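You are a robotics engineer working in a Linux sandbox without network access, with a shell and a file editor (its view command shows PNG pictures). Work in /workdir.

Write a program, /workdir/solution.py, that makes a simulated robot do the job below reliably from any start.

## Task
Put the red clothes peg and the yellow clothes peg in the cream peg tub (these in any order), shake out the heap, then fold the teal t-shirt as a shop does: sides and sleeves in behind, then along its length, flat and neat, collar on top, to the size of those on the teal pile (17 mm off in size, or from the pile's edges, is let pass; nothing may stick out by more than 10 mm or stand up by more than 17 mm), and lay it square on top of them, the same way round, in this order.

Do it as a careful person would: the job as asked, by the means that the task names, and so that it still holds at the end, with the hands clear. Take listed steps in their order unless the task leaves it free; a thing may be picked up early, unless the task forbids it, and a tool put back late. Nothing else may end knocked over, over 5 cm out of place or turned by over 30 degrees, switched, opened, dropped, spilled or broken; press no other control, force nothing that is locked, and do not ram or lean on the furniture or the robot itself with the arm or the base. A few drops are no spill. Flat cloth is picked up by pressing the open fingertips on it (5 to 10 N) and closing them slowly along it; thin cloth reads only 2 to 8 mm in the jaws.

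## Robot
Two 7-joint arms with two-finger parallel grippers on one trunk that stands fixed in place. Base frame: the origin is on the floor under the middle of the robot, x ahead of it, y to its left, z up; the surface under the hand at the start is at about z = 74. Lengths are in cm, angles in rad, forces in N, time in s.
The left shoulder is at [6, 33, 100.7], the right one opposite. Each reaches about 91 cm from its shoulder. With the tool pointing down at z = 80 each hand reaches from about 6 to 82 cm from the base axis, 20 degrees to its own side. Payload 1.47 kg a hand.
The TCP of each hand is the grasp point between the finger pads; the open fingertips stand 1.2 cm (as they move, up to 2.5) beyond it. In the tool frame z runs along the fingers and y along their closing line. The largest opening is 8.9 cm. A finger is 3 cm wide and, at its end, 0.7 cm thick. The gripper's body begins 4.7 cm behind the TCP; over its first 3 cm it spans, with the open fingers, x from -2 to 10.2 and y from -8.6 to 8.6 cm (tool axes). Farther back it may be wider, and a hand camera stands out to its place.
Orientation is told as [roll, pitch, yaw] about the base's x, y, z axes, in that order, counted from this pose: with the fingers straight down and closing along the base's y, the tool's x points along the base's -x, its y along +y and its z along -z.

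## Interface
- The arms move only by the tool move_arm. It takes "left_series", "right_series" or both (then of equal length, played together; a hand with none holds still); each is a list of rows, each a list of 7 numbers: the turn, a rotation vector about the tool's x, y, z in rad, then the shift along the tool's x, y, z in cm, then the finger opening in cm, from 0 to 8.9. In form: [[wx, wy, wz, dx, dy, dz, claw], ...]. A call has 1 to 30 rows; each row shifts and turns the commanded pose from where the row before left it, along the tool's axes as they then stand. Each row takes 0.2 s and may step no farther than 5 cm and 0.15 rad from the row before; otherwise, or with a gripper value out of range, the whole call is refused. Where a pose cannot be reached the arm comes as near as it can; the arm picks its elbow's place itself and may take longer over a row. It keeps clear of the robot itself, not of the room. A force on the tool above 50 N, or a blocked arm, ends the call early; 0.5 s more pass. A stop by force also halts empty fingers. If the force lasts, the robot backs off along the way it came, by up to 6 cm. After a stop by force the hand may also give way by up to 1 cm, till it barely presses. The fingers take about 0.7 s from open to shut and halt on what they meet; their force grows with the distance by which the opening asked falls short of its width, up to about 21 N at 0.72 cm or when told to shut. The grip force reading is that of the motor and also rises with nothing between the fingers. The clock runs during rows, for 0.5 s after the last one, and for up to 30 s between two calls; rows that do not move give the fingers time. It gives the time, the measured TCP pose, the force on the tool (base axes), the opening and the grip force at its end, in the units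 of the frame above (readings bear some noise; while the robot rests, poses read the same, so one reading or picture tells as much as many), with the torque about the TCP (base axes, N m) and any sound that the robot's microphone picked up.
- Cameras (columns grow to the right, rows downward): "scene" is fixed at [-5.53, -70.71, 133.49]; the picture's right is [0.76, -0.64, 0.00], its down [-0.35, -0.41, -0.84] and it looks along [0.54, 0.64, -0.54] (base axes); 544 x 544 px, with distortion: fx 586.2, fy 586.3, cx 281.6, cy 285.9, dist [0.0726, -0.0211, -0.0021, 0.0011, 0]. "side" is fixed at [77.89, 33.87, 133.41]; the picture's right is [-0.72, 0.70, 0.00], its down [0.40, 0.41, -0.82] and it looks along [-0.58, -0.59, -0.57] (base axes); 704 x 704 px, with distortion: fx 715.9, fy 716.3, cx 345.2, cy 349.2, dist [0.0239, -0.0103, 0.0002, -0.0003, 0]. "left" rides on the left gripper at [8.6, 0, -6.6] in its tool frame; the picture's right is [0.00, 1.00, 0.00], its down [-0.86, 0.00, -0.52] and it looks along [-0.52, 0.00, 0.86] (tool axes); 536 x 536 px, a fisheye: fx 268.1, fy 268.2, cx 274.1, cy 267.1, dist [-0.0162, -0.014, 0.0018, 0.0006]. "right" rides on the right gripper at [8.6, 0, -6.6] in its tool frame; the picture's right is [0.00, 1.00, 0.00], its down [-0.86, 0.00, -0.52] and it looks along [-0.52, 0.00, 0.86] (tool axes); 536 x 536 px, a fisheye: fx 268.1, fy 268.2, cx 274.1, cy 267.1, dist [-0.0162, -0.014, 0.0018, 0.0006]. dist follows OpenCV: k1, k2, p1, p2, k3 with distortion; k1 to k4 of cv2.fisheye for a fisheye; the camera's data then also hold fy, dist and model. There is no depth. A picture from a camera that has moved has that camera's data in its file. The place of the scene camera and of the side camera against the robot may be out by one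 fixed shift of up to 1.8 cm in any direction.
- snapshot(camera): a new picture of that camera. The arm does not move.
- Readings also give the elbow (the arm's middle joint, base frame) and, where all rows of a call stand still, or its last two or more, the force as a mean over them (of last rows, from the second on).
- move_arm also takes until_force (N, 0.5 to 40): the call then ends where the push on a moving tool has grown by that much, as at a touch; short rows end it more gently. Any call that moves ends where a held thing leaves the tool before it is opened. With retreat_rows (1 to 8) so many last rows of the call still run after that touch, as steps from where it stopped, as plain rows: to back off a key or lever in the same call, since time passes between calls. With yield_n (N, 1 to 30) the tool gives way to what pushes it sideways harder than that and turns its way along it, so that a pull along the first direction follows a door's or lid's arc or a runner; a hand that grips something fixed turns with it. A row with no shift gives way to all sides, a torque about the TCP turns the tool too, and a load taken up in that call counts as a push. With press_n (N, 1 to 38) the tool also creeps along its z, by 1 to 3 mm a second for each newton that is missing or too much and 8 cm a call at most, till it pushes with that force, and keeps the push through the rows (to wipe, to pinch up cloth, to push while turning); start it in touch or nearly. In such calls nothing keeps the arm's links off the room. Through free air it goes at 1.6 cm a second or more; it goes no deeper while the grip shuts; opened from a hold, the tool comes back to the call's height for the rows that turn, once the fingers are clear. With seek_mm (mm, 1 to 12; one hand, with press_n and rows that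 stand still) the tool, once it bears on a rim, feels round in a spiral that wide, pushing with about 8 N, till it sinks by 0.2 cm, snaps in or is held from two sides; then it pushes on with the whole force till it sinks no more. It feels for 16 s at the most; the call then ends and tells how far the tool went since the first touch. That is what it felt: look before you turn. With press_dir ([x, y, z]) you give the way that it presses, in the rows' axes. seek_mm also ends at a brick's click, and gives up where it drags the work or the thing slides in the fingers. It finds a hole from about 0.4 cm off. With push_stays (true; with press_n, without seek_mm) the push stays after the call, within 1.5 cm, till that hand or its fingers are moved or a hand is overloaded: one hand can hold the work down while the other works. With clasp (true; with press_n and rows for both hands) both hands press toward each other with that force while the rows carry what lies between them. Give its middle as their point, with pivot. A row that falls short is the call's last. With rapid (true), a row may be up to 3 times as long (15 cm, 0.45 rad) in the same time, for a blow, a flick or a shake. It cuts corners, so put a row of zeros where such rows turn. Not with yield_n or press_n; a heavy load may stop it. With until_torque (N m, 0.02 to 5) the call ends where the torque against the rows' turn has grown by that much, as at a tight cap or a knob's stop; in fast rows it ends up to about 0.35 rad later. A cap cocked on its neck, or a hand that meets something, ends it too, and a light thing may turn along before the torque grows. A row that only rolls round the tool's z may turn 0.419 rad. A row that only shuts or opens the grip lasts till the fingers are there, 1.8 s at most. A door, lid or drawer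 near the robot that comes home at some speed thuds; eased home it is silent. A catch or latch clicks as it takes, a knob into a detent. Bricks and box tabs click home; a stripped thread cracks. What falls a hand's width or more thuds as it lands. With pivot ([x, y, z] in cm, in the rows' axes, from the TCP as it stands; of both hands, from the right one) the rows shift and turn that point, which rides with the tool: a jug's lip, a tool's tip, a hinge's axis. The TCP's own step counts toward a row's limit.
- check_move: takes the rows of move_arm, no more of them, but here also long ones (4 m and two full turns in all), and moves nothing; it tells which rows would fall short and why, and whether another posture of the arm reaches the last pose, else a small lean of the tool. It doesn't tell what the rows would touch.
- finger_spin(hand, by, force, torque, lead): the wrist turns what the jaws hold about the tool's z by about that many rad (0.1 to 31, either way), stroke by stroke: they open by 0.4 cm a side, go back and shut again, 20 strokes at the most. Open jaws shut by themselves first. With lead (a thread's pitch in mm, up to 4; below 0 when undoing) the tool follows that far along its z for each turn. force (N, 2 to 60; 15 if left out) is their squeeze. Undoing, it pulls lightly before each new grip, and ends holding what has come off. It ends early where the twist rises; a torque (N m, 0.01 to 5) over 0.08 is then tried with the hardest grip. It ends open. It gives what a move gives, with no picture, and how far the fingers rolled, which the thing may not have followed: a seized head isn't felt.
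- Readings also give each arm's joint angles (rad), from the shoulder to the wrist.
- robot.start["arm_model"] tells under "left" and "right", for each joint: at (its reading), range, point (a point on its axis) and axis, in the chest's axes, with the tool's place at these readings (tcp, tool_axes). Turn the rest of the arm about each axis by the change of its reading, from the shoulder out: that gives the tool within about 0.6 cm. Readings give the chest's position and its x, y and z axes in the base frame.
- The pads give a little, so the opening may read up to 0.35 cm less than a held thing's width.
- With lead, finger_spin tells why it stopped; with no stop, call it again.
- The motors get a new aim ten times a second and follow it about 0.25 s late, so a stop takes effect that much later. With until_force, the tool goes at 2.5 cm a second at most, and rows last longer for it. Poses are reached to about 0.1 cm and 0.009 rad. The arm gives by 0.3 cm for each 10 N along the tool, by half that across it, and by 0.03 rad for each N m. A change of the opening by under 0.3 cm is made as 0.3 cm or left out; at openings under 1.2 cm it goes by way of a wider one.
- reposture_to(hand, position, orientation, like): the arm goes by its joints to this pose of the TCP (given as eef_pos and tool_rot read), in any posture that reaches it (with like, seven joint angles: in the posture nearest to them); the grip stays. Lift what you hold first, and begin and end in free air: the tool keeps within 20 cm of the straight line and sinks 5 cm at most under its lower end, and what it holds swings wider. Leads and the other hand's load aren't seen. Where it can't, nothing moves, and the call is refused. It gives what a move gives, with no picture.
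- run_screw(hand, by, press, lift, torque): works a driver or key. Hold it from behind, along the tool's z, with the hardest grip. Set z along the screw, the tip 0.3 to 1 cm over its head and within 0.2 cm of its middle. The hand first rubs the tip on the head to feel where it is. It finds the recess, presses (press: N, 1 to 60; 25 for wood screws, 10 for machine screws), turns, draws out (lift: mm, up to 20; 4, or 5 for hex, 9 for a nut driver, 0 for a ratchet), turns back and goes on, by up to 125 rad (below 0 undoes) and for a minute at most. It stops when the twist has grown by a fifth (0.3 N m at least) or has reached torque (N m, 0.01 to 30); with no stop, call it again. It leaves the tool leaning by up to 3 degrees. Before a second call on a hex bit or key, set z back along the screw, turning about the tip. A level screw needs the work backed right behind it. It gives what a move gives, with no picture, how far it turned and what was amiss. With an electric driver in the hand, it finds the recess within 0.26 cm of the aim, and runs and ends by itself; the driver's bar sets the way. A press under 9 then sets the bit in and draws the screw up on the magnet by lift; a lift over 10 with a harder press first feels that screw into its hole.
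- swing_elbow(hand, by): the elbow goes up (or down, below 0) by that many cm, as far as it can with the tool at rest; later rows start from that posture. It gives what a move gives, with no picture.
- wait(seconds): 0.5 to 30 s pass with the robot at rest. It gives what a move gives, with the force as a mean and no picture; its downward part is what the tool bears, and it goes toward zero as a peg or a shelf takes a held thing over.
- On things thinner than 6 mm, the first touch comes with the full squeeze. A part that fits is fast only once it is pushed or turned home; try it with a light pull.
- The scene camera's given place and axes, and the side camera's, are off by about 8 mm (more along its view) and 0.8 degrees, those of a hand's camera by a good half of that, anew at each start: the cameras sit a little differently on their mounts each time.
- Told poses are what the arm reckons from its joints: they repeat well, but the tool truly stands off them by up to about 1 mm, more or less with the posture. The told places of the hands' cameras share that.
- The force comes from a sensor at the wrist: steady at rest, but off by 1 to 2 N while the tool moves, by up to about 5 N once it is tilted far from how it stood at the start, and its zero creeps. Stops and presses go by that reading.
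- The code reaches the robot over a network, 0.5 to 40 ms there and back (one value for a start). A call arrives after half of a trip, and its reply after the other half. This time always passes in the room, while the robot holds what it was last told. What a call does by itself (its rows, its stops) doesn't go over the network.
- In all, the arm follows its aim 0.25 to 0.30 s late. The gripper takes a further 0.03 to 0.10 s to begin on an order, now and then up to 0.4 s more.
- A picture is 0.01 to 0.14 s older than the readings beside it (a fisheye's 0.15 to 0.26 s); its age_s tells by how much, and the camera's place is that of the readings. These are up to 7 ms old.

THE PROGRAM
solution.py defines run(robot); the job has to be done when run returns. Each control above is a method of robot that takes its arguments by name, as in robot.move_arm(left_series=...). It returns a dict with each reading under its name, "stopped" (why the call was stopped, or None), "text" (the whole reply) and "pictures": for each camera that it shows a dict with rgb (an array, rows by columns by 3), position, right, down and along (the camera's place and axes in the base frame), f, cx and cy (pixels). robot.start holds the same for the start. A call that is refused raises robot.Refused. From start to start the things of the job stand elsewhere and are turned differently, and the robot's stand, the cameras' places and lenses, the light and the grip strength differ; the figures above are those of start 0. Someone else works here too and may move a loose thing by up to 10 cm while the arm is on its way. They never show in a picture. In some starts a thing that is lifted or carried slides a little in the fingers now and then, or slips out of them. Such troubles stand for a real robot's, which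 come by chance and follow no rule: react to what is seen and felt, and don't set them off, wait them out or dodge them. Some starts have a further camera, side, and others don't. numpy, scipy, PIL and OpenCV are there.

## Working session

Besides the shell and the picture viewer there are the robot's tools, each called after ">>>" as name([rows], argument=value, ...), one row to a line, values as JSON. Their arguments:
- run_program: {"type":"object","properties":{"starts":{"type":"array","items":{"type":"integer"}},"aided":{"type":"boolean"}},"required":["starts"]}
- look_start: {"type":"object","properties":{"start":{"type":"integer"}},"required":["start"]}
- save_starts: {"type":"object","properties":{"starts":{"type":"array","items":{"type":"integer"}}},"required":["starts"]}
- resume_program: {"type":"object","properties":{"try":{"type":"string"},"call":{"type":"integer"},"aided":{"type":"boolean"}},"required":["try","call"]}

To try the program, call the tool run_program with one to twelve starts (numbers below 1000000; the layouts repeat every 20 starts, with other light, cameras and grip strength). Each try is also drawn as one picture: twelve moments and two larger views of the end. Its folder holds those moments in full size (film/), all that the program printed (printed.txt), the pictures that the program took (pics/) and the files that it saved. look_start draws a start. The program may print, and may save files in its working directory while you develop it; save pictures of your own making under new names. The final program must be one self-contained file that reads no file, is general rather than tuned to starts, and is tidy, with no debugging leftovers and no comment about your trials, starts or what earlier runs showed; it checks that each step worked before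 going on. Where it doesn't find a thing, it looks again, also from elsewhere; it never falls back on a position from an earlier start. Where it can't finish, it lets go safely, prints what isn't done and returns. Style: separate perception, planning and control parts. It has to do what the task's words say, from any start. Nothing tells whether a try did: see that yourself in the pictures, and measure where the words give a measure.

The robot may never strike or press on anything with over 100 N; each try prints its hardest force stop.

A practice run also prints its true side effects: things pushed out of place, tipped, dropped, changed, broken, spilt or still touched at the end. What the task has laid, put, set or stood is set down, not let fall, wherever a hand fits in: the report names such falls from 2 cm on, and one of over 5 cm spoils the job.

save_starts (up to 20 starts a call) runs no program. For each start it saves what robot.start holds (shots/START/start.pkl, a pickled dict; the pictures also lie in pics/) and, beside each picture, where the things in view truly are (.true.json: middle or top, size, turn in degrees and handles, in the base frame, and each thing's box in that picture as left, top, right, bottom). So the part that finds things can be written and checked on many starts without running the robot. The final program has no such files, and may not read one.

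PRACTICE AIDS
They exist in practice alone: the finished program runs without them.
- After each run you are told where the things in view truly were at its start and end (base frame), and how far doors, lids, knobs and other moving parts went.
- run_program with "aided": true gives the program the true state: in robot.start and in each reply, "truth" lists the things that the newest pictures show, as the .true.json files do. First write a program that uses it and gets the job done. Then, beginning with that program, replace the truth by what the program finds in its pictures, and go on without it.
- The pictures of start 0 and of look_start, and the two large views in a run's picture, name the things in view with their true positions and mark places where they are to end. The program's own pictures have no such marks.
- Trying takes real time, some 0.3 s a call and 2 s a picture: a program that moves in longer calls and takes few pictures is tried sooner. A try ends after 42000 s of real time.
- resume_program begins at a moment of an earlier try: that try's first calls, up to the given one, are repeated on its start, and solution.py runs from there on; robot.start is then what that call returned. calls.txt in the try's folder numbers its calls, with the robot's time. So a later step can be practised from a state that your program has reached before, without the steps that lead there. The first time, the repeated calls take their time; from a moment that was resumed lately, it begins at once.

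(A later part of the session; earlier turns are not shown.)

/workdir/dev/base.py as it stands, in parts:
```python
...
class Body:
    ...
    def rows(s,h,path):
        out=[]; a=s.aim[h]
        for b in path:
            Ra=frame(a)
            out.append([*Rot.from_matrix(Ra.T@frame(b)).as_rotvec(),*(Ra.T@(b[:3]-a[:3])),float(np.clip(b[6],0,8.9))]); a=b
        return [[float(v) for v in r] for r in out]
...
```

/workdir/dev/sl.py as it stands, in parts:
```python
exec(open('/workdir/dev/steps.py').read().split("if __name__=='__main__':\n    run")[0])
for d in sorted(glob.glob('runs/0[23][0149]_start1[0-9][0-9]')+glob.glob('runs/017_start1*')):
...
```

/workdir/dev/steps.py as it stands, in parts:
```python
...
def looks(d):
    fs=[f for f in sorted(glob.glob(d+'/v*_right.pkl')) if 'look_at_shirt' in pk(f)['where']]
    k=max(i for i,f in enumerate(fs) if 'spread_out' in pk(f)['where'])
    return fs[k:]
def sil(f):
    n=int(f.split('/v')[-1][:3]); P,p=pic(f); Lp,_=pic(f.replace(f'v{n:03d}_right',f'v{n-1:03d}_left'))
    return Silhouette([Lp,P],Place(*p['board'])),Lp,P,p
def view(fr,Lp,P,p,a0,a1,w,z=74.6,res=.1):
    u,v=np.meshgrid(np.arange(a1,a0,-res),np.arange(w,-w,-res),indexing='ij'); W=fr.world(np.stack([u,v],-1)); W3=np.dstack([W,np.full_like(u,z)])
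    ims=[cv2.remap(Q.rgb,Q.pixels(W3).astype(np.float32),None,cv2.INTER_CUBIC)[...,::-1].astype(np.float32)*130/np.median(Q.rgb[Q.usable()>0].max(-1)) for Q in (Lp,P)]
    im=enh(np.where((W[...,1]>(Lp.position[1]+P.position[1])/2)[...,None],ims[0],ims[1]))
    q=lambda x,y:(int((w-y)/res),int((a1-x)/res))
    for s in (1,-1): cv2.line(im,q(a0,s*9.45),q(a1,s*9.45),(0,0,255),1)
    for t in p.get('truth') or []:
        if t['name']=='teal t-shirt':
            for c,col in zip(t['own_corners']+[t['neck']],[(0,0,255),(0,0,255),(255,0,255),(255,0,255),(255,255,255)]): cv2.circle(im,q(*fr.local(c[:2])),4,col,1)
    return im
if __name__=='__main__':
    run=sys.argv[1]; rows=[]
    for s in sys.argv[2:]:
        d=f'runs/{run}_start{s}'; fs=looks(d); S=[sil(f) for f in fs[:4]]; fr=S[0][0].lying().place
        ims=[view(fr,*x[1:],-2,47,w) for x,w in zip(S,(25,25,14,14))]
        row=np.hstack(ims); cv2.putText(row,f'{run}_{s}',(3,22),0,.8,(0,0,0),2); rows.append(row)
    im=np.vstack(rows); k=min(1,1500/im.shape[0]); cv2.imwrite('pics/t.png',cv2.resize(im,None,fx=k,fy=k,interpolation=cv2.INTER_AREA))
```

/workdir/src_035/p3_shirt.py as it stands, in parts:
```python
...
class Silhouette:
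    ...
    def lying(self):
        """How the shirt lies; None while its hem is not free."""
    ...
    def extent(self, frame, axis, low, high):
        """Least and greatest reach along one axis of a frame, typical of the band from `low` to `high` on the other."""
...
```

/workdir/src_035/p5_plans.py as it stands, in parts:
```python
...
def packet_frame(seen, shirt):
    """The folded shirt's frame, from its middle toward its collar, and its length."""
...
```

View /workdir/pics/t.png

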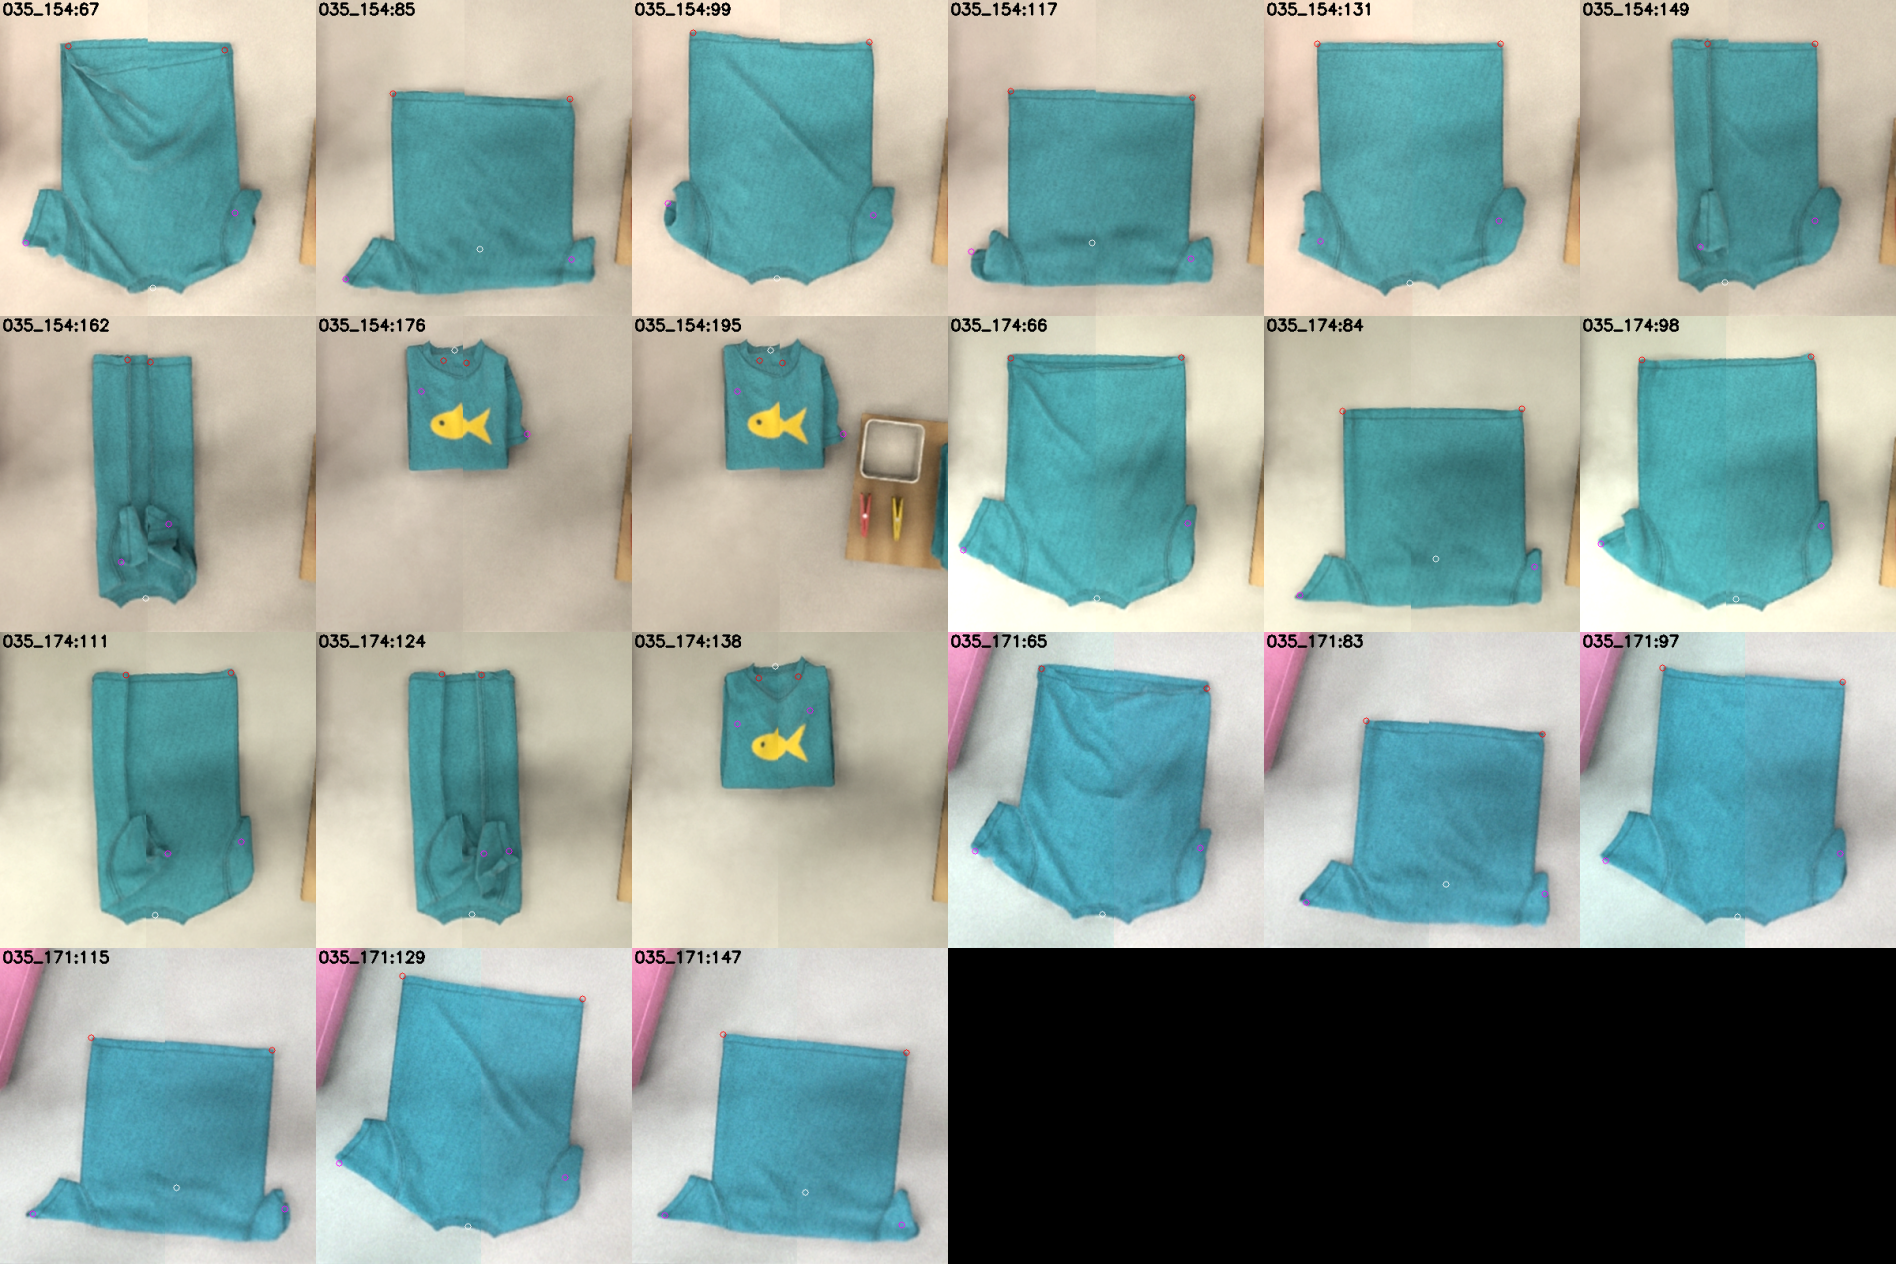

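```bash
cd /workdir; cat > dev/steps3.py <<'E'
"""steps3.py run starts... : top part of flat, side 1, side 2"""
exec(open('/workdir/dev/steps.py').read().split("if __name__=='__main__':\n    run")[0])
run=sys.argv[1]; rows=[]
for s in sys.argv[2:]:
    d=f'runs/{run}_start{s}'; fs=looks(d); S=[sil(f) for f in fs[:4]]; fr=S[0][0].lying().place
    ims=[view(fr,*S[0][1:],20,47,24,res=.09),view(fr,*S[2][1:],20,47,12,z=75.3,res=.09)]
    row=np.hstack(ims); cv2.putText(row,f'{run}_{s}',(3,22),0,.8,(0,0,0),2); rows.append(row)
if len(rows)%2: rows.append(rows[0]*0)
im=np.vstack([np.hstack(rows[i:i+2]) for i in range(0,len(rows),2)]); k=min(1,1900/max(im.shape[:2])); cv2.imwrite('pics/t.png',cv2.resize(im,None,fx=k,fy=k,interpolation=cv2.INTER_AREA))
E
python dev/steps3.py 035 151 153 154 132 134 152 143 148 171 174 141 145; for n in 154 174 153; do echo $n; grep -E "fold_over|side_fold|length_fold|packet_frame" runs/035_start$n/log.txt | grep -v snap | sed 's/ j\[[^]]*\]//g; s/array//g' | cut -c1-210; done
```

```text
154
   > side_fold (-1, [([-15.92,  16.48]), ([-15.82,  16.44]), ([-18.55,  19.99]), ([-18.74,  18.92])])
#133 t=209.1 rt=2 n=6 fold/fold_over L[66.8, 14.2, 91.0] F[-0.1, 0.0, -0.5] g2.95 R[31.8, 6.1, 83.0] F[0.2, 0.3, 0.3] g2.95  
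#134 t=211.3 rt=1 n=4 fold/fold_over L[66.6, 14.0, 84.1] F[0.0, 0.0, -0.2] g2.95 R[31.8, 17.1, 80.1] F[0.0, 0.4, 0.4] g2.95  
#135 t=215.6 rt=31 n=8 fold/fold_over L[66.8, 14.2, 76.9] F[-0.4, -0.4, 0.0] g2.95 R[31.8, 17.0, 77.0] F[0.3, 0.5, 1.1] g2.92 until_force=15  
#136 t=217.6 rt=27 n=7 fold/fold_over L[66.9, 12.9, 76.7] F[-0.8, 1.1, 6.1] g0.0 R[31.8, 15.9, 76.8] F[0.0, 1.2, 5.9] g0.4 press_n=6  
#137 t=218.8 rt=13 n=3 fold/fold_over L[66.2, 13.1, 83.8] F[-0.5, 0.4, -0.3] g3.0  
#139 t=222.2 rt=40 n=8 fold/fold_over L[66.2, 13.2, 76.8] F[-0.1, -0.1, 0.4] g3.0 until_force=15  
#141 t=224.2 rt=34 n=7 fold/fold_over L[66.3, 12.0, 76.8] F[-0.7, 2.3, 5.5] g0.4 press_n=6  
#142 t=227.2 rt=50 n=12 fold/fold_over L[66.2, 2.2, 77.3] F[-0.3, -0.4, 1.0] g0.4 R[31.8, -1.6, 77.4] F[-0.1, 0.1, 0.7] g0.4  
#144 t=229.9 rt=28 n=8 fold/fold_over L[66.2, -1.4, 85.5] F[-0.2, -0.1, -0.4] g2.48 R[31.8, -4.5, 85.9] F[0.3, 0.2, 0.4] g2.52  
#146 t=231.9 rt=2 n=6 fold_over/look_at_shirt L[45.0, 10.9, 111.9] F[0.0, -0.1, -0.5] g8.83 R[45.0, -15.1, 111.9] F[0.0, 0.1, 0.2] g8.88  
   > side_fold (1, [([-9.17, 16.18]), ([-8.9 , 16.16]), ([-8.36, 19.84]), ([-8.52, 18.92])])
#151 t=237.1 rt=2 n=6 fold/fold_over L[40.2, -10.4, 82.9] F[-0.2, 0.1, -0.2] g3.04 R[66.8, -17.6, 91.0] F[0.2, 0.1, 0.6] g3.04  
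#152 t=238.6 rt=1 n=4 fold/fold_over L[40.3, -21.4, 79.8] F[0.0, -0.1, -0.2] g3.04 R[66.7, -17.6, 84.0] F[0.2, 0.2, 0.4] g3.04  
#153 t=242.0 rt=30 n=8 fold/fold_over L[40.2, -21.4, 77.1] F[-0.1, -0.2, 0.1] g3.04 R[66.7, -17.7, 77.0] F[0.2, 0.2, 0.4] g3.04 until_force=15  
#154 t=244.6 rt=44 n=7 fold/fold_over L[40.2, -20.2, 76.8] F[0.1, -1.8, 4.2] g0.32 R[66.8, -16.5, 76.7] F[0.4, -1.0, 5.8] g0.2 press_n=6  
#155 t=247.5 rt=54 n=12 fold/fold_over L[39.9, -1.0, 78.2] F[0.2, -0.5, 0.2] g0.29 R[66.6, -4.4, 77.5] F[0.1, 0.4, 2.5] g0.2  
#157 t=250.6 rt=41 n=8 fold/fold_over L[39.9, 1.8, 86.7] F[0.1, -0.1, -0.2] g2.48 R[66.5, -0.6, 85.4] F[0.1, 0.3, 0.2] g2.52  
#159 t=252.6 rt=2 n=6 fold_over/look_at_shirt L[44.9, 11.0, 111.9] F[-0.2, 0.0, -0.3] g8.88 R[44.9, -15.0, 111.8] F[0.2, 0.2, 0.1] g8.88  
   > length_fold (0, [([-9.02,  8.22]), ([-9.05,  8.48]), ([-8.51,  8.45]), ([-8.53,  8.72])])
#164 t=257.0 rt=2 n=8 fold/fold_over L[34.2, 5.2, 85.0] F[-0.1, 0.0, -0.1] g4.72 R[34.4, -8.9, 84.8] F[0.1, 0.1, 0.4] g4.72  
#165 t=258.2 rt=1 n=3 fold/fold_over L[27.2, 5.2, 81.0] F[-0.1, 0.0, -0.2] g4.72 R[27.6, -8.8, 81.0] F[0.1, 0.2, 0.4] g4.72  
#166 t=261.0 rt=30 n=8 fold/fold_over L[27.2, 5.1, 76.9] F[-0.1, 0.0, 0.5] g4.51 R[27.6, -8.8, 76.9] F[0.2, 0.2, 0.7] g4.51 until_force=15  
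#167 t=263.0 rt=33 n=7 fold/fold_over L[29.3, 5.0, 76.9] F[-1.4, 0.2, 5.4] g0.6 R[29.8, -8.6, 76.8] F[-0.4, 1.4, 4.7] g0.4 press_n=6  
#168 t=266.8 rt=71 n=16 fold/fold_over L[66.6, 5.8, 78.7] F[0.0, -0.6, 0.7] g0.48 R[66.3, -8.1, 78.7] F[0.2, 0.5, 0.9] g0.36  
#170 t=269.1 rt=34 n=8 fold/fold_over L[73.2, 5.8, 86.6] F[-0.3, -0.3, -0.7] g2.48 R[73.0, -8.0, 86.7] F[0.1, 0.3, -0.1] g2.48  
#172 t=271.6 rt=2 n=9 fold_over/look_at_shirt L[44.9, 11.1, 111.9] F[-0.1, 0.0, -0.5] g8.76 R[45.0, -14.9, 111.9] F[0.2, 0.2, 0.1] g8.76  
   > packet_frame ((Place(origin=([59.79, -1.93]), angle=0.013841281878287148), np.float64(21.130326991472913)), 'len', ([-10.82,  10.79]), ([-10.37,  10.34]), 'w', ([-10.62,   9.63]), ([-8.95,  9.52]))
   > packet_frame ((Place(origin=([59.95, -2.04]), angle=0.02103402988137404), np.float64(21.121659932117073)), 'len', ([-10.78,  10.82]), ([-10.42,  10.3 ]), 'w', ([-10.48,   9.52]), ([-8.88,  9.43]))
174
   > side_fold (-1, [([-15.46,  15.89]), ([-15.89,  15.66]), ([-18.99,  17.25]), ([-20.78,  17.4 ])])
#100 t=155.2 rt=2 n=6 fold/fold_over L[66.2, 13.5, 90.9] F[-0.2, 0.3, -0.9] g3.01 R[36.4, 8.8, 83.0] F[0.0, -0.1, 0.1] g3.04  
#101 t=156.6 rt=1 n=4 fold/fold_over L[66.3, 13.4, 84.0] F[0.1, 0.1, -0.2] g3.01 R[36.0, 19.8, 79.9] F[-0.2, -0.2, 0.1] g3.04  
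#102 t=159.9 rt=17 n=8 fold/fold_over L[66.3, 13.3, 77.0] F[-0.4, -0.1, -0.6] g3.01 R[36.0, 19.8, 77.0] F[0.0, -0.2, 0.2] g3.04 until_force=15  
#103 t=161.9 rt=27 n=7 fold/fold_over L[66.5, 12.2, 76.7] F[-0.9, 1.5, 6.6] g0.24 R[35.9, 18.8, 76.7] F[-0.2, 1.5, 4.9] g0.24 press_n=6  
#104 t=164.8 rt=41 n=12 fold/fold_over L[66.8, 2.2, 77.3] F[-0.6, -0.1, 0.3] g0.24 R[37.0, -6.8, 77.5] F[-0.3, 0.1, 0.5] g0.24  
#106 t=167.2 rt=23 n=8 fold/fold_over L[67.0, -1.5, 85.5] F[-0.7, 0.1, -0.5] g2.48 R[37.0, -9.6, 86.0] F[0.0, -0.1, 0.0] g2.48  
#108 t=169.1 rt=1 n=6 fold_over/look_at_shirt L[45.0, 11.1, 111.9] F[0.0, 0.0, -0.5] g8.88 R[44.9, -14.9, 112.0] F[0.0, 0.2, 0.1] g8.88  
   > side_fold (1, [([-9.45, 16.19]), ([-9.73, 15.88]), ([-9.56, 17.51]), ([-9.6, 17.7])])
#113 t=173.1 rt=2 n=6 fold/fold_over L[33.8, -9.2, 83.0] F[-0.1, 0.1, -0.5] g2.96 R[67.5, -17.7, 91.1] F[-0.3, 0.0, 0.3] g3.01  
#114 t=174.4 rt=1 n=4 fold/fold_over L[34.3, -20.2, 80.0] F[-0.1, -0.2, -0.7] g2.96 R[67.5, -17.6, 84.0] F[-0.1, -0.3, 0.3] g3.01  
#115 t=177.7 rt=27 n=8 fold/fold_over L[34.3, -20.1, 77.1] F[0.1, -0.1, -0.1] g2.96 R[67.6, -17.6, 77.0] F[0.1, -0.1, 0.3] g3.01 until_force=15  
#116 t=179.7 rt=30 n=7 fold/fold_over L[34.3, -19.1, 76.8] F[0.1, -2.0, 4.9] g0.29 R[67.6, -16.3, 76.8] F[-0.2, -1.9, 5.6] g0.16 press_n=6  
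#117 t=182.6 rt=41 n=12 fold/fold_over L[33.6, -4.9, 78.2] F[0.2, 0.1, -1.5] g0.29 R[66.9, -4.5, 77.3] F[0.4, -0.4, 0.7] g0.16  
#119 t=185.6 rt=20 n=8 fold/fold_over L[33.5, -2.1, 86.7] F[-0.1, 0.3, -0.6] g2.53 R[66.8, -0.7, 85.4] F[-0.2, 0.2, 0.1] g2.43  
#121 t=187.5 rt=1 n=6 fold_over/look_at_shirt L[45.0, 11.1, 111.9] F[-0.2, 0.2, -0.6] g8.88 R[44.9, -15.0, 111.8] F[0.0, 0.0, 0.1] g8.83  
   > length_fold (0, [([-9.3 ,  9.33]), ([-9.65,  9.36]), ([-9.47,  9.21]), ([-9.49,  9.1 ])])
#126 t=191.5 rt=2 n=8 fold/fold_over L[33.8, 4.1, 84.9] F[-0.2, -0.1, -0.3] g4.77 R[33.9, -9.8, 84.9] F[0.1, -0.2, 0.1] g4.72  
#127 t=193.4 rt=1 n=3 fold/fold_over L[26.8, 3.8, 81.0] F[-0.2, -0.1, -0.6] g4.77 R[27.0, -10.1, 81.1] F[0.2, 0.0, -0.2] g4.72  
#128 t=195.8 rt=16 n=8 fold/fold_over L[26.8, 3.8, 77.0] F[-0.2, 0.1, -0.4] g4.77 R[26.9, -10.1, 77.0] F[-0.1, -0.2, 0.0] g4.72 until_force=15  
#129 t=197.7 rt=32 n=7 fold/fold_over L[28.9, 3.8, 76.9] F[-2.9, 0.0, 5.9] g0.4 R[29.2, -9.8, 76.8] F[-0.5, -0.2, 6.6] g0.48 press_n=6  
#130 t=201.4 rt=70 n=16 fold/fold_over L[65.6, 5.3, 78.8] F[0.0, -0.3, -0.1] g0.35 R[66.7, -8.6, 78.6] F[0.0, 0.3, 1.9] g0.35  
#132 t=203.9 rt=37 n=8 fold/fold_over L[72.1, 5.6, 86.6] F[0.1, 0.1, -0.5] g2.48 R[73.3, -8.4, 86.7] F[-0.1, -0.2, 0.1] g2.48  
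#134 t=206.3 rt=2 n=9 fold_over/look_at_shirt L[44.9, 11.1, 111.8] F[0.0, -0.1, -0.3] g8.72 R[44.9, -14.9, 111.9] F[0.4, 0.2, 0.1] g8.77  
   > packet_frame ((Place(origin=([59.44, -1.61]), angle=0.014697126980836028), np.float64(21.817170908522886)), 'len', ([-10.92,  10.23]), ([-10.63,  11.44]), 'w', ([-9.88,  9.94]), ([-9.29,  9.33]))
   > packet_frame ((Place(origin=([59.46, -1.69]), angle=0.014105076965580388), np.float64(21.784861019175032)), 'len', ([-10.79,  10.36]), ([-10.63,  11.57]), 'w', ([-9.95, 10.01]), ([-9.37,  9.41]))
153
   > side_fold (-1, [([-16.28,  16.21]), ([-16.23,  16.11]), ([-18.65,  18.93]), ([-20.3,  18.8])])
#134 t=208.1 rt=1 n=6 fold/fold_over L[68.3, 7.6, 91.0] F[-0.1, 0.2, 0.0] g3.0 R[35.0, 3.6, 82.8] F[-0.2, -0.1, -0.5] g2.95  
#135 t=209.5 rt=1 n=4 fold/fold_over L[68.2, 7.5, 84.0] F[-0.3, 0.3, 0.2] g3.0 R[36.2, 14.5, 79.8] F[-0.2, -0.3, -0.5] g2.95  
#136 t=213.0 rt=25 n=8 fold/fold_over L[68.2, 7.5, 76.9] F[0.3, -0.1, 0.3] g3.0 R[35.9, 14.6, 77.1] F[-0.1, 0.1, 1.0] g2.95 until_force=15  
#137 t=214.9 rt=30 n=7 fold/fold_over L[68.2, 6.2, 76.6] F[-0.2, 0.9, 5.5] g0.0 R[35.7, 13.5, 77.0] F[0.1, 1.2, 3.8] g0.41 press_n=6  
#138 t=216.1 rt=17 n=3 fold/fold_over L[67.6, 6.6, 83.9] F[0.1, 0.1, 0.4] g3.0  
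#140 t=219.4 rt=63 n=8 fold/fold_over L[67.6, 6.7, 76.9] F[0.0, 0.3, 0.6] g3.0 until_force=15  
#142 t=221.4 rt=33 n=7 fold/fold_over L[67.7, 5.5, 76.7] F[-0.2, 2.2, 5.9] g0.43 press_n=6  
#143 t=224.3 rt=53 n=12 fold/fold_over L[66.2, -4.8, 77.4] F[-0.3, -0.2, 1.4] g0.43 R[33.7, -6.3, 77.6] F[-1.3, 0.7, -0.3] g0.36  
#145 t=226.5 rt=28 n=8 fold/fold_over L[65.8, -8.6, 85.4] F[-0.4, 1.3, -1.0] g2.56 R[33.3, -9.2, 85.8] F[-0.4, -0.7, -1.1] g2.48  
#147 t=228.3 rt=1 n=6 fold_over/look_at_shirt L[44.9, 7.0, 111.8] F[0.0, 0.0, 0.1] g8.88 R[44.9, -18.7, 112.0] F[-0.2, 0.1, -0.7] g8.88  
   > side_fold (1, [([-8.49, 16.  ]), ([-8.56, 15.91]), ([-8.4 , 18.92]), ([-8.6 , 18.79])])
#152 t=234.1 rt=2 n=6 fold/fold_over L[33.6, -12.8, 82.9] F[0.0, 0.2, 0.2] g2.95 R[64.9, -23.9, 91.0] F[-0.2, 0.0, -0.5] g2.95  
#153 t=236.2 rt=4 n=4 fold/fold_over L[32.5, -23.7, 79.8] F[0.3, 0.2, -0.2] g2.95 R[64.8, -24.2, 84.0] F[-0.1, -0.1, -0.3] g2.95  
#154 t=239.5 rt=40 n=8 fold/fold_over L[32.5, -23.6, 77.0] F[0.2, 0.2, 0.7] g2.95 R[64.8, -24.3, 77.0] F[0.0, -0.1, -0.7] g2.95 until_force=15  
#155 t=241.4 rt=32 n=7 fold/fold_over L[32.6, -22.5, 76.8] F[-0.1, -1.0, 5.0] g0.36 R[65.0, -23.0, 76.7] F[0.5, -0.8, 4.5] g0.0 press_n=6  
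#156 t=242.6 rt=24 n=3 fold/fold_over R[64.4, -23.3, 83.9] F[-0.3, -0.3, -0.5] g3.0  
#158 t=245.9 rt=54 n=8 fold/fold_over R[64.4, -23.2, 76.9] F[-0.2, -0.1, -0.2] g3.0 until_force=15  
#160 t=247.9 rt=31 n=7 fold/fold_over R[64.7, -22.0, 76.8] F[-1.2, -2.4, 6.6] g0.43 press_n=6  
#161 t=250.8 rt=99 n=12 fold/fold_over L[34.2, -5.8, 78.3] F[0.4, 0.2, -0.1] g0.36 R[65.5, -12.3, 77.5] F[0.1, -0.7, 1.3] g0.36  
#163 t=253.7 rt=39 n=8 fold/fold_over L[34.5, -2.9, 86.6] F[-0.2, 0.1, -0.3] g2.52 R[65.8, -8.6, 85.4] F[0.0, 0.0, -0.6] g2.44  
#165 t=256.2 rt=2 n=6 fold_over/look_at_shirt L[45.0, 7.0, 111.9] F[-0.1, 0.1, -0.3] g8.88 R[44.9, -19.1, 111.7] F[-0.2, -0.2, -0.4] g8.88  
   > length_fold (0, [([-8.39,  8.84]), ([-8.55,  8.65]), ([-8.4 ,  8.28]), ([-8.6 ,  8.17])])
#170 t=260.0 rt=2 n=9 fold/fold_over L[34.5, 1.9, 84.9] F[0.3, 0.0, -0.1] g4.68 R[33.3, -12.2, 84.9] F[0.1, -0.1, -0.5] g4.33  
#171 t=261.1 rt=1 n=3 fold/fold_over L[27.5, 2.7, 81.0] F[0.2, 0.0, 0.0] g4.68 R[26.5, -11.3, 80.9] F[0.0, 0.0, -0.6] g4.33  
#172 t=263.8 rt=28 n=8 fold/fold_over L[27.6, 2.7, 77.0] F[-0.2, 0.7, 0.0] g4.68 R[26.5, -11.2, 77.0] F[0.0, 0.0, -0.3] g4.16 until_force=15  
#173 t=265.8 rt=48 n=7 fold/fold_over L[29.7, 2.2, 76.9] F[-0.7, 1.1, 6.6] g0.43 R[28.4, -11.3, 76.9] F[-1.6, -0.2, 6.8] g0.6 press_n=6  
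#174 t=269.5 rt=78 n=16 fold/fold_over L[66.5, -1.4, 78.7] F[0.3, 0.3, 0.7] g0.43 R[65.6, -15.4, 78.6] F[-0.5, -0.1, 0.6] g0.41  
#176 t=271.8 rt=36 n=8 fold/fold_over L[73.1, -2.2, 86.8] F[-0.2, 0.1, 0.0] g2.48 R[72.1, -16.0, 86.7] F[-0.4, -0.2, -0.9] g2.44  
#178 t=274.2 rt=2 n=9 fold_over/look_at_shirt L[45.0, 7.2, 112.0] F[0.4, 0.4, -0.2] g8.72 R[44.9, -19.0, 111.9] F[-0.1, -0.2, -0.8] g8.68  
   > packet_frame ((Place(origin=([59.36, -8.01]), angle=-0.12369384124941263), np.float64(21.839719684016057)), 'len', ([-10.88,  11.  ]), ([-10.82,  10.8 ]), 'w', ([-8.6 ,  8.55]), ([-8.5 ,  8.56]))
   > packet_frame ((Place(origin=([59.29, -7.96]), angle=-0.12481308187852846), np.float64(21.890855632905144)), 'len', ([-10.89,  11.14]), ([-10.76,  10.86]), 'w', ([-8.61,  8.51]), ([-8.55,  8.53]))
```

View /workdir/pics/t.png

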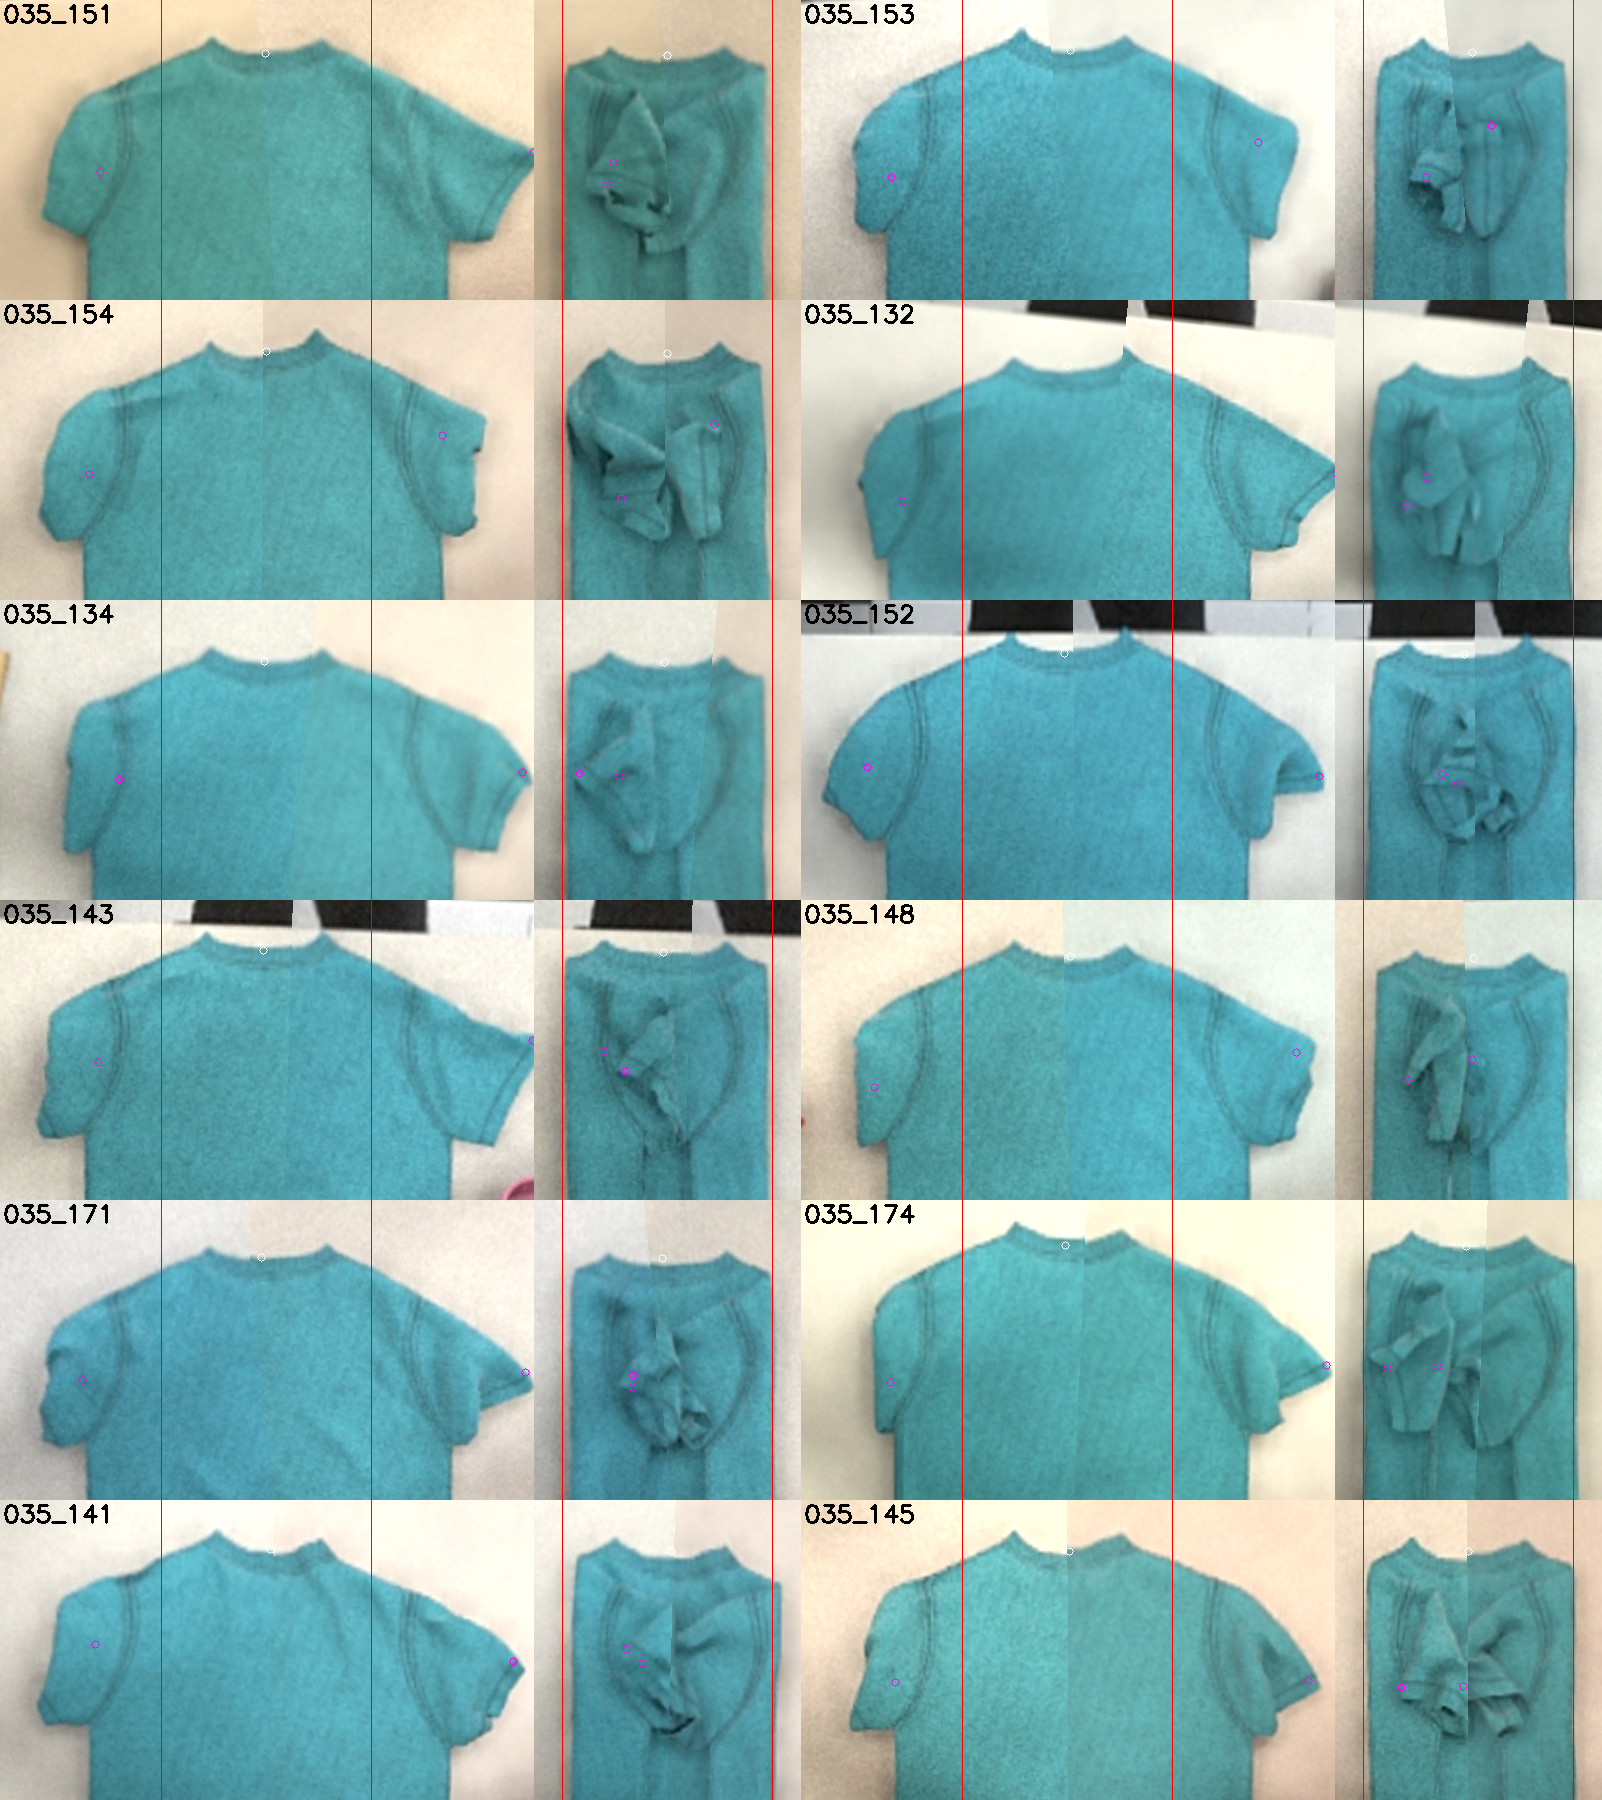

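```bash
cd /workdir; cat > dev/wid.py <<'E'
exec(open('/workdir/dev/steps.py').read().split("if __name__=='__main__':\n    run")[0])
for d in sorted(sum([glob.glob(f'runs/{r}_start1*') for r in sys.argv[1:]],[])):
    fs=looks(d)
    if len(fs)<4: continue
    S=[sil(f) for f in fs[:4]]; ly=S[0][0].lying(); fr=ly.place; s=[x[0] for x in S]
    log=open(d+'/log.txt').read().split('> side_fold')[1:]
    retry=[seg.split('> length_fold')[0].count('press_n')-1 for seg in log]
    e=lambda k,a,b:s[k].extent(fr,1,a,b)
    pf,L=packet_frame(s[3],fr)
    T=pk(sorted(glob.glob(d+'/v*_right.pkl'))[-1]).get('truth') or []; t=[t for t in T if t['name']=='teal t-shirt']
    c=np.array(t[0]['corners'])[:,:2] if t else np.zeros((4,2))
    print(d[5:].replace('_start',' '),f'flat {np.ptp(e(0,4,20)):.1f} mid {e(0,4,20).mean():5.2f} retry {retry} | 1st',*[f'{-e(1,*b)[0]:.1f}' for b in ((1,5),(10,16),(20,26),(32,38))],'| 2nd',*[f'{e(2,*b)[1]:.1f}' for b in ((1,5),(10,16),(20,26),(32,38))],'| 1st after',*[f'{-e(2,*b)[0]:.1f}' for b in ((1,5),(10,16),(20,26),(32,38))],
      f'| packet L {L:.1f} w',*[f'{np.ptp(s[3].extent(pf,1,a,a+3)):.1f}' for a in (-8.5,-2,4)], '| sides',np.linalg.norm(c-np.roll(c,1,0),axis=1).round(1))
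E
python dev/wid.py 030 035
```

```text
030 120 flat 31.6 mid -0.06 retry [0, 0] | 1st 8.7 9.2 9.0 9.1 | 2nd 8.4 8.7 8.8 8.8 | 1st after 8.7 9.2 8.9 9.1 | packet L 22.0 w 18.2 18.1 17.5 | sides [17.4 17.2 14.5 16.6]
030 122 flat 31.7 mid  0.09 retry [0, 0] | 1st 8.8 8.9 8.8 8.8 | 2nd 8.9 8.9 8.5 8.2 | 1st after 8.6 8.9 8.8 8.8 | packet L 21.2 w 18.2 17.9 17.8 | sides [20.4 18.5 20.5 16.7]
030 123 flat 31.4 mid  0.18 retry [0, 0] | 1st 8.3 9.0 9.3 9.7 | 2nd 8.5 8.7 8.6 8.5 | 1st after 8.3 9.0 9.2 9.7 | packet L 21.7 w 18.0 17.7 17.0 | sides [13.8 17.7 12.5 16.3]
030 126 flat 31.1 mid  0.12 retry [0, 0] | 1st 8.9 9.0 8.8 8.7 | 2nd 9.1 9.5 9.4 9.1 | 1st after 8.9 9.0 8.8 8.7 | packet L 21.4 w 18.5 18.6 18.2 | sides [15.8 17.3 16.9 13.3]
030 127 flat 31.7 mid -0.14 retry [0, 0] | 1st 9.4 9.4 9.2 9.2 | 2nd 8.9 9.0 9.0 8.8 | 1st after 9.3 9.4 9.2 9.2 | packet L 21.7 w 18.6 18.7 18.6 | sides [20.8 18.8 21.1 16.3]
030 132 flat 30.4 mid  0.27 retry [0, 0] | 1st 8.8 9.1 9.7 10.1 | 2nd 8.7 8.5 8.2 8.4 | 1st after 8.8 9.1 9.7 10.1 | packet L 21.0 w 18.0 18.9 18.3 | sides [19.5 18.3 20.7 15.5]
030 133 flat 31.3 mid -0.00 retry [0, 0] | 1st 8.5 8.9 9.0 9.0 | 2nd 9.2 9.3 9.0 9.1 | 1st after 8.5 8.9 9.0 9.0 | packet L 22.5 w 18.8 18.6 18.4 | sides [19.7 21.3 17.6 20.7]
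030 134 flat 31.3 mid -0.34 retry [0, 0] | 1st 9.5 9.7 9.9 9.5 | 2nd 9.1 8.9 8.5 8.2 | 1st after 9.3 9.6 9.9 9.2 | packet L 21.4 w 19.0 20.0 18.3 | sides [18.5 20.5 17.8 14.8]
030 135 flat 31.7 mid -0.22 retry [0, 0] | 1st 9.4 9.5 9.0 8.9 | 2nd 9.2 9.1 8.9 8.6 | 1st after 9.4 9.5 9.0 8.8 | packet L 21.6 w 18.5 18.6 18.6 | sides [21.  18.5 21.4 16.6]
030 136 flat 30.7 mid  0.38 retry [0, 0] | 1st 9.2 9.1 9.2 9.2 | 2nd 8.2 8.5 8.7 8.6 | 1st after 9.2 9.1 9.2 9.1 | packet L 21.0 w 18.0 18.3 18.0 | sides [17.  15.6 16.9 14.5]
030 139 flat 30.6 mid -0.08 retry [0, 0] | 1st 9.1 9.7 9.7 9.4 | 2nd 8.8 9.1 9.0 8.8 | 1st after 9.0 9.7 9.6 9.3 | packet L 21.6 w 19.2 18.5 17.8 | sides [15.7 19.4 16.2 16.2]
035 132 flat 32.2 mid -0.14 retry [0, 1] | 1st 6.5 8.1 8.6 9.2 | 2nd 6.6 7.8 8.5 8.6 | 1st after 8.9 9.3 9.0 9.2 | packet L 20.7 w 17.3 17.1 17.2 | sides [19.1 17.4 19.6 17.2]
035 134 flat 32.0 mid -0.45 retry [0, 0] | 1st 7.9 8.6 8.5 8.5 | 2nd 7.7 8.5 8.9 8.9 | 1st after 8.2 8.6 8.4 8.4 | packet L 21.6 w 17.3 17.1 16.6 | sides [17.7 20.8 16.3 20.4]
035 141 flat 31.7 mid -0.13 retry [0, 0] | 1st 8.8 9.1 9.4 10.0 | 2nd 8.4 8.5 8.5 8.3 | 1st after 8.7 9.1 9.3 9.9 | packet L 21.0 w 17.6 17.9 17.7 | sides [17.6 20.6 18.2 18.6]
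035 143 flat 32.1 mid -0.18 retry [0, 0] | 1st 8.2 8.7 8.7 8.8 | 2nd 7.0 8.2 8.8 9.0 | 1st after 9.1 9.0 8.7 8.7 | packet L 21.2 w 17.8 17.6 17.3 | sides [19.2 18.1 20.7 17.3]
035 145 flat 31.7 mid -0.33 retry [0, 0] | 1st 8.7 9.2 9.2 9.3 | 2nd 7.5 8.3 8.6 8.8 | 1st after 8.7 9.2 9.4 9.3 | packet L 21.7 w 18.0 18.0 17.6 | sides [19.5 18.3 19.8 17.8]
035 148 flat 32.0 mid -0.02 retry [0, 0] | 1st 8.6 8.8 8.8 8.7 | 2nd 9.1 8.8 8.5 8.2 | 1st after 8.4 8.6 8.6 8.6 | packet L 20.9 w 17.5 17.8 17.4 | sides [20.6 17.4 20.3 16. ]
035 151 flat 31.9 mid  0.06 retry [0, 0] | 1st 8.3 8.4 8.4 8.5 | 2nd 8.8 9.0 9.2 9.1 | 1st after 8.0 8.3 8.3 8.5 | packet L 21.1 w 17.6 17.6 17.3 | sides [19.6 17.2 19.4 17.5]
035 152 flat 32.1 mid  0.11 retry [0, 0] | 1st 8.6 9.2 9.3 9.4 | 2nd 9.2 9.3 9.0 8.7 | 1st after 8.6 9.1 9.3 9.3 | packet L 21.2 w 18.5 18.3 17.9 | sides [18.8 18.8 20.  17.3]
035 153 flat 32.4 mid -0.08 retry [1, 1] | 1st 8.5 8.6 8.5 8.6 | 2nd 8.9 8.7 8.4 8.2 | 1st after 8.3 8.5 8.5 8.6 | packet L 21.8 w 16.9 17.3 17.1 | sides [16.6 20.5 17.2 20.1]
035 154 flat 32.4 mid  0.27 retry [1, 0] | 1st 9.2 8.9 8.6 8.5 | 2nd 8.1 8.4 8.5 8.7 | 1st after 9.0 9.1 8.8 8.5 | packet L 21.1 w 18.3 20.0 18.5 | sides [22.6 14.7 18.2 20.5]
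035 171 flat 31.8 mid -0.34 retry [1, 1] | 1st 8.8 9.3 9.4 9.4 | 2nd 8.3 8.6 8.6 8.5 | 1st after 8.7 9.3 9.4 9.4 | packet L 21.8 w 17.8 18.0 17.8 | sides [20.4 17.9 21.  17.7]
035 174 flat 31.5 mid -0.00 retry [0, 0] | 1st 9.4 9.7 9.6 9.6 | 2nd 9.3 9.4 9.2 9.1 | 1st after 9.2 9.6 9.6 9.5 | packet L 21.8 w 20.0 19.2 18.6 | sides [19.  19.8 18.6 19.6]
```

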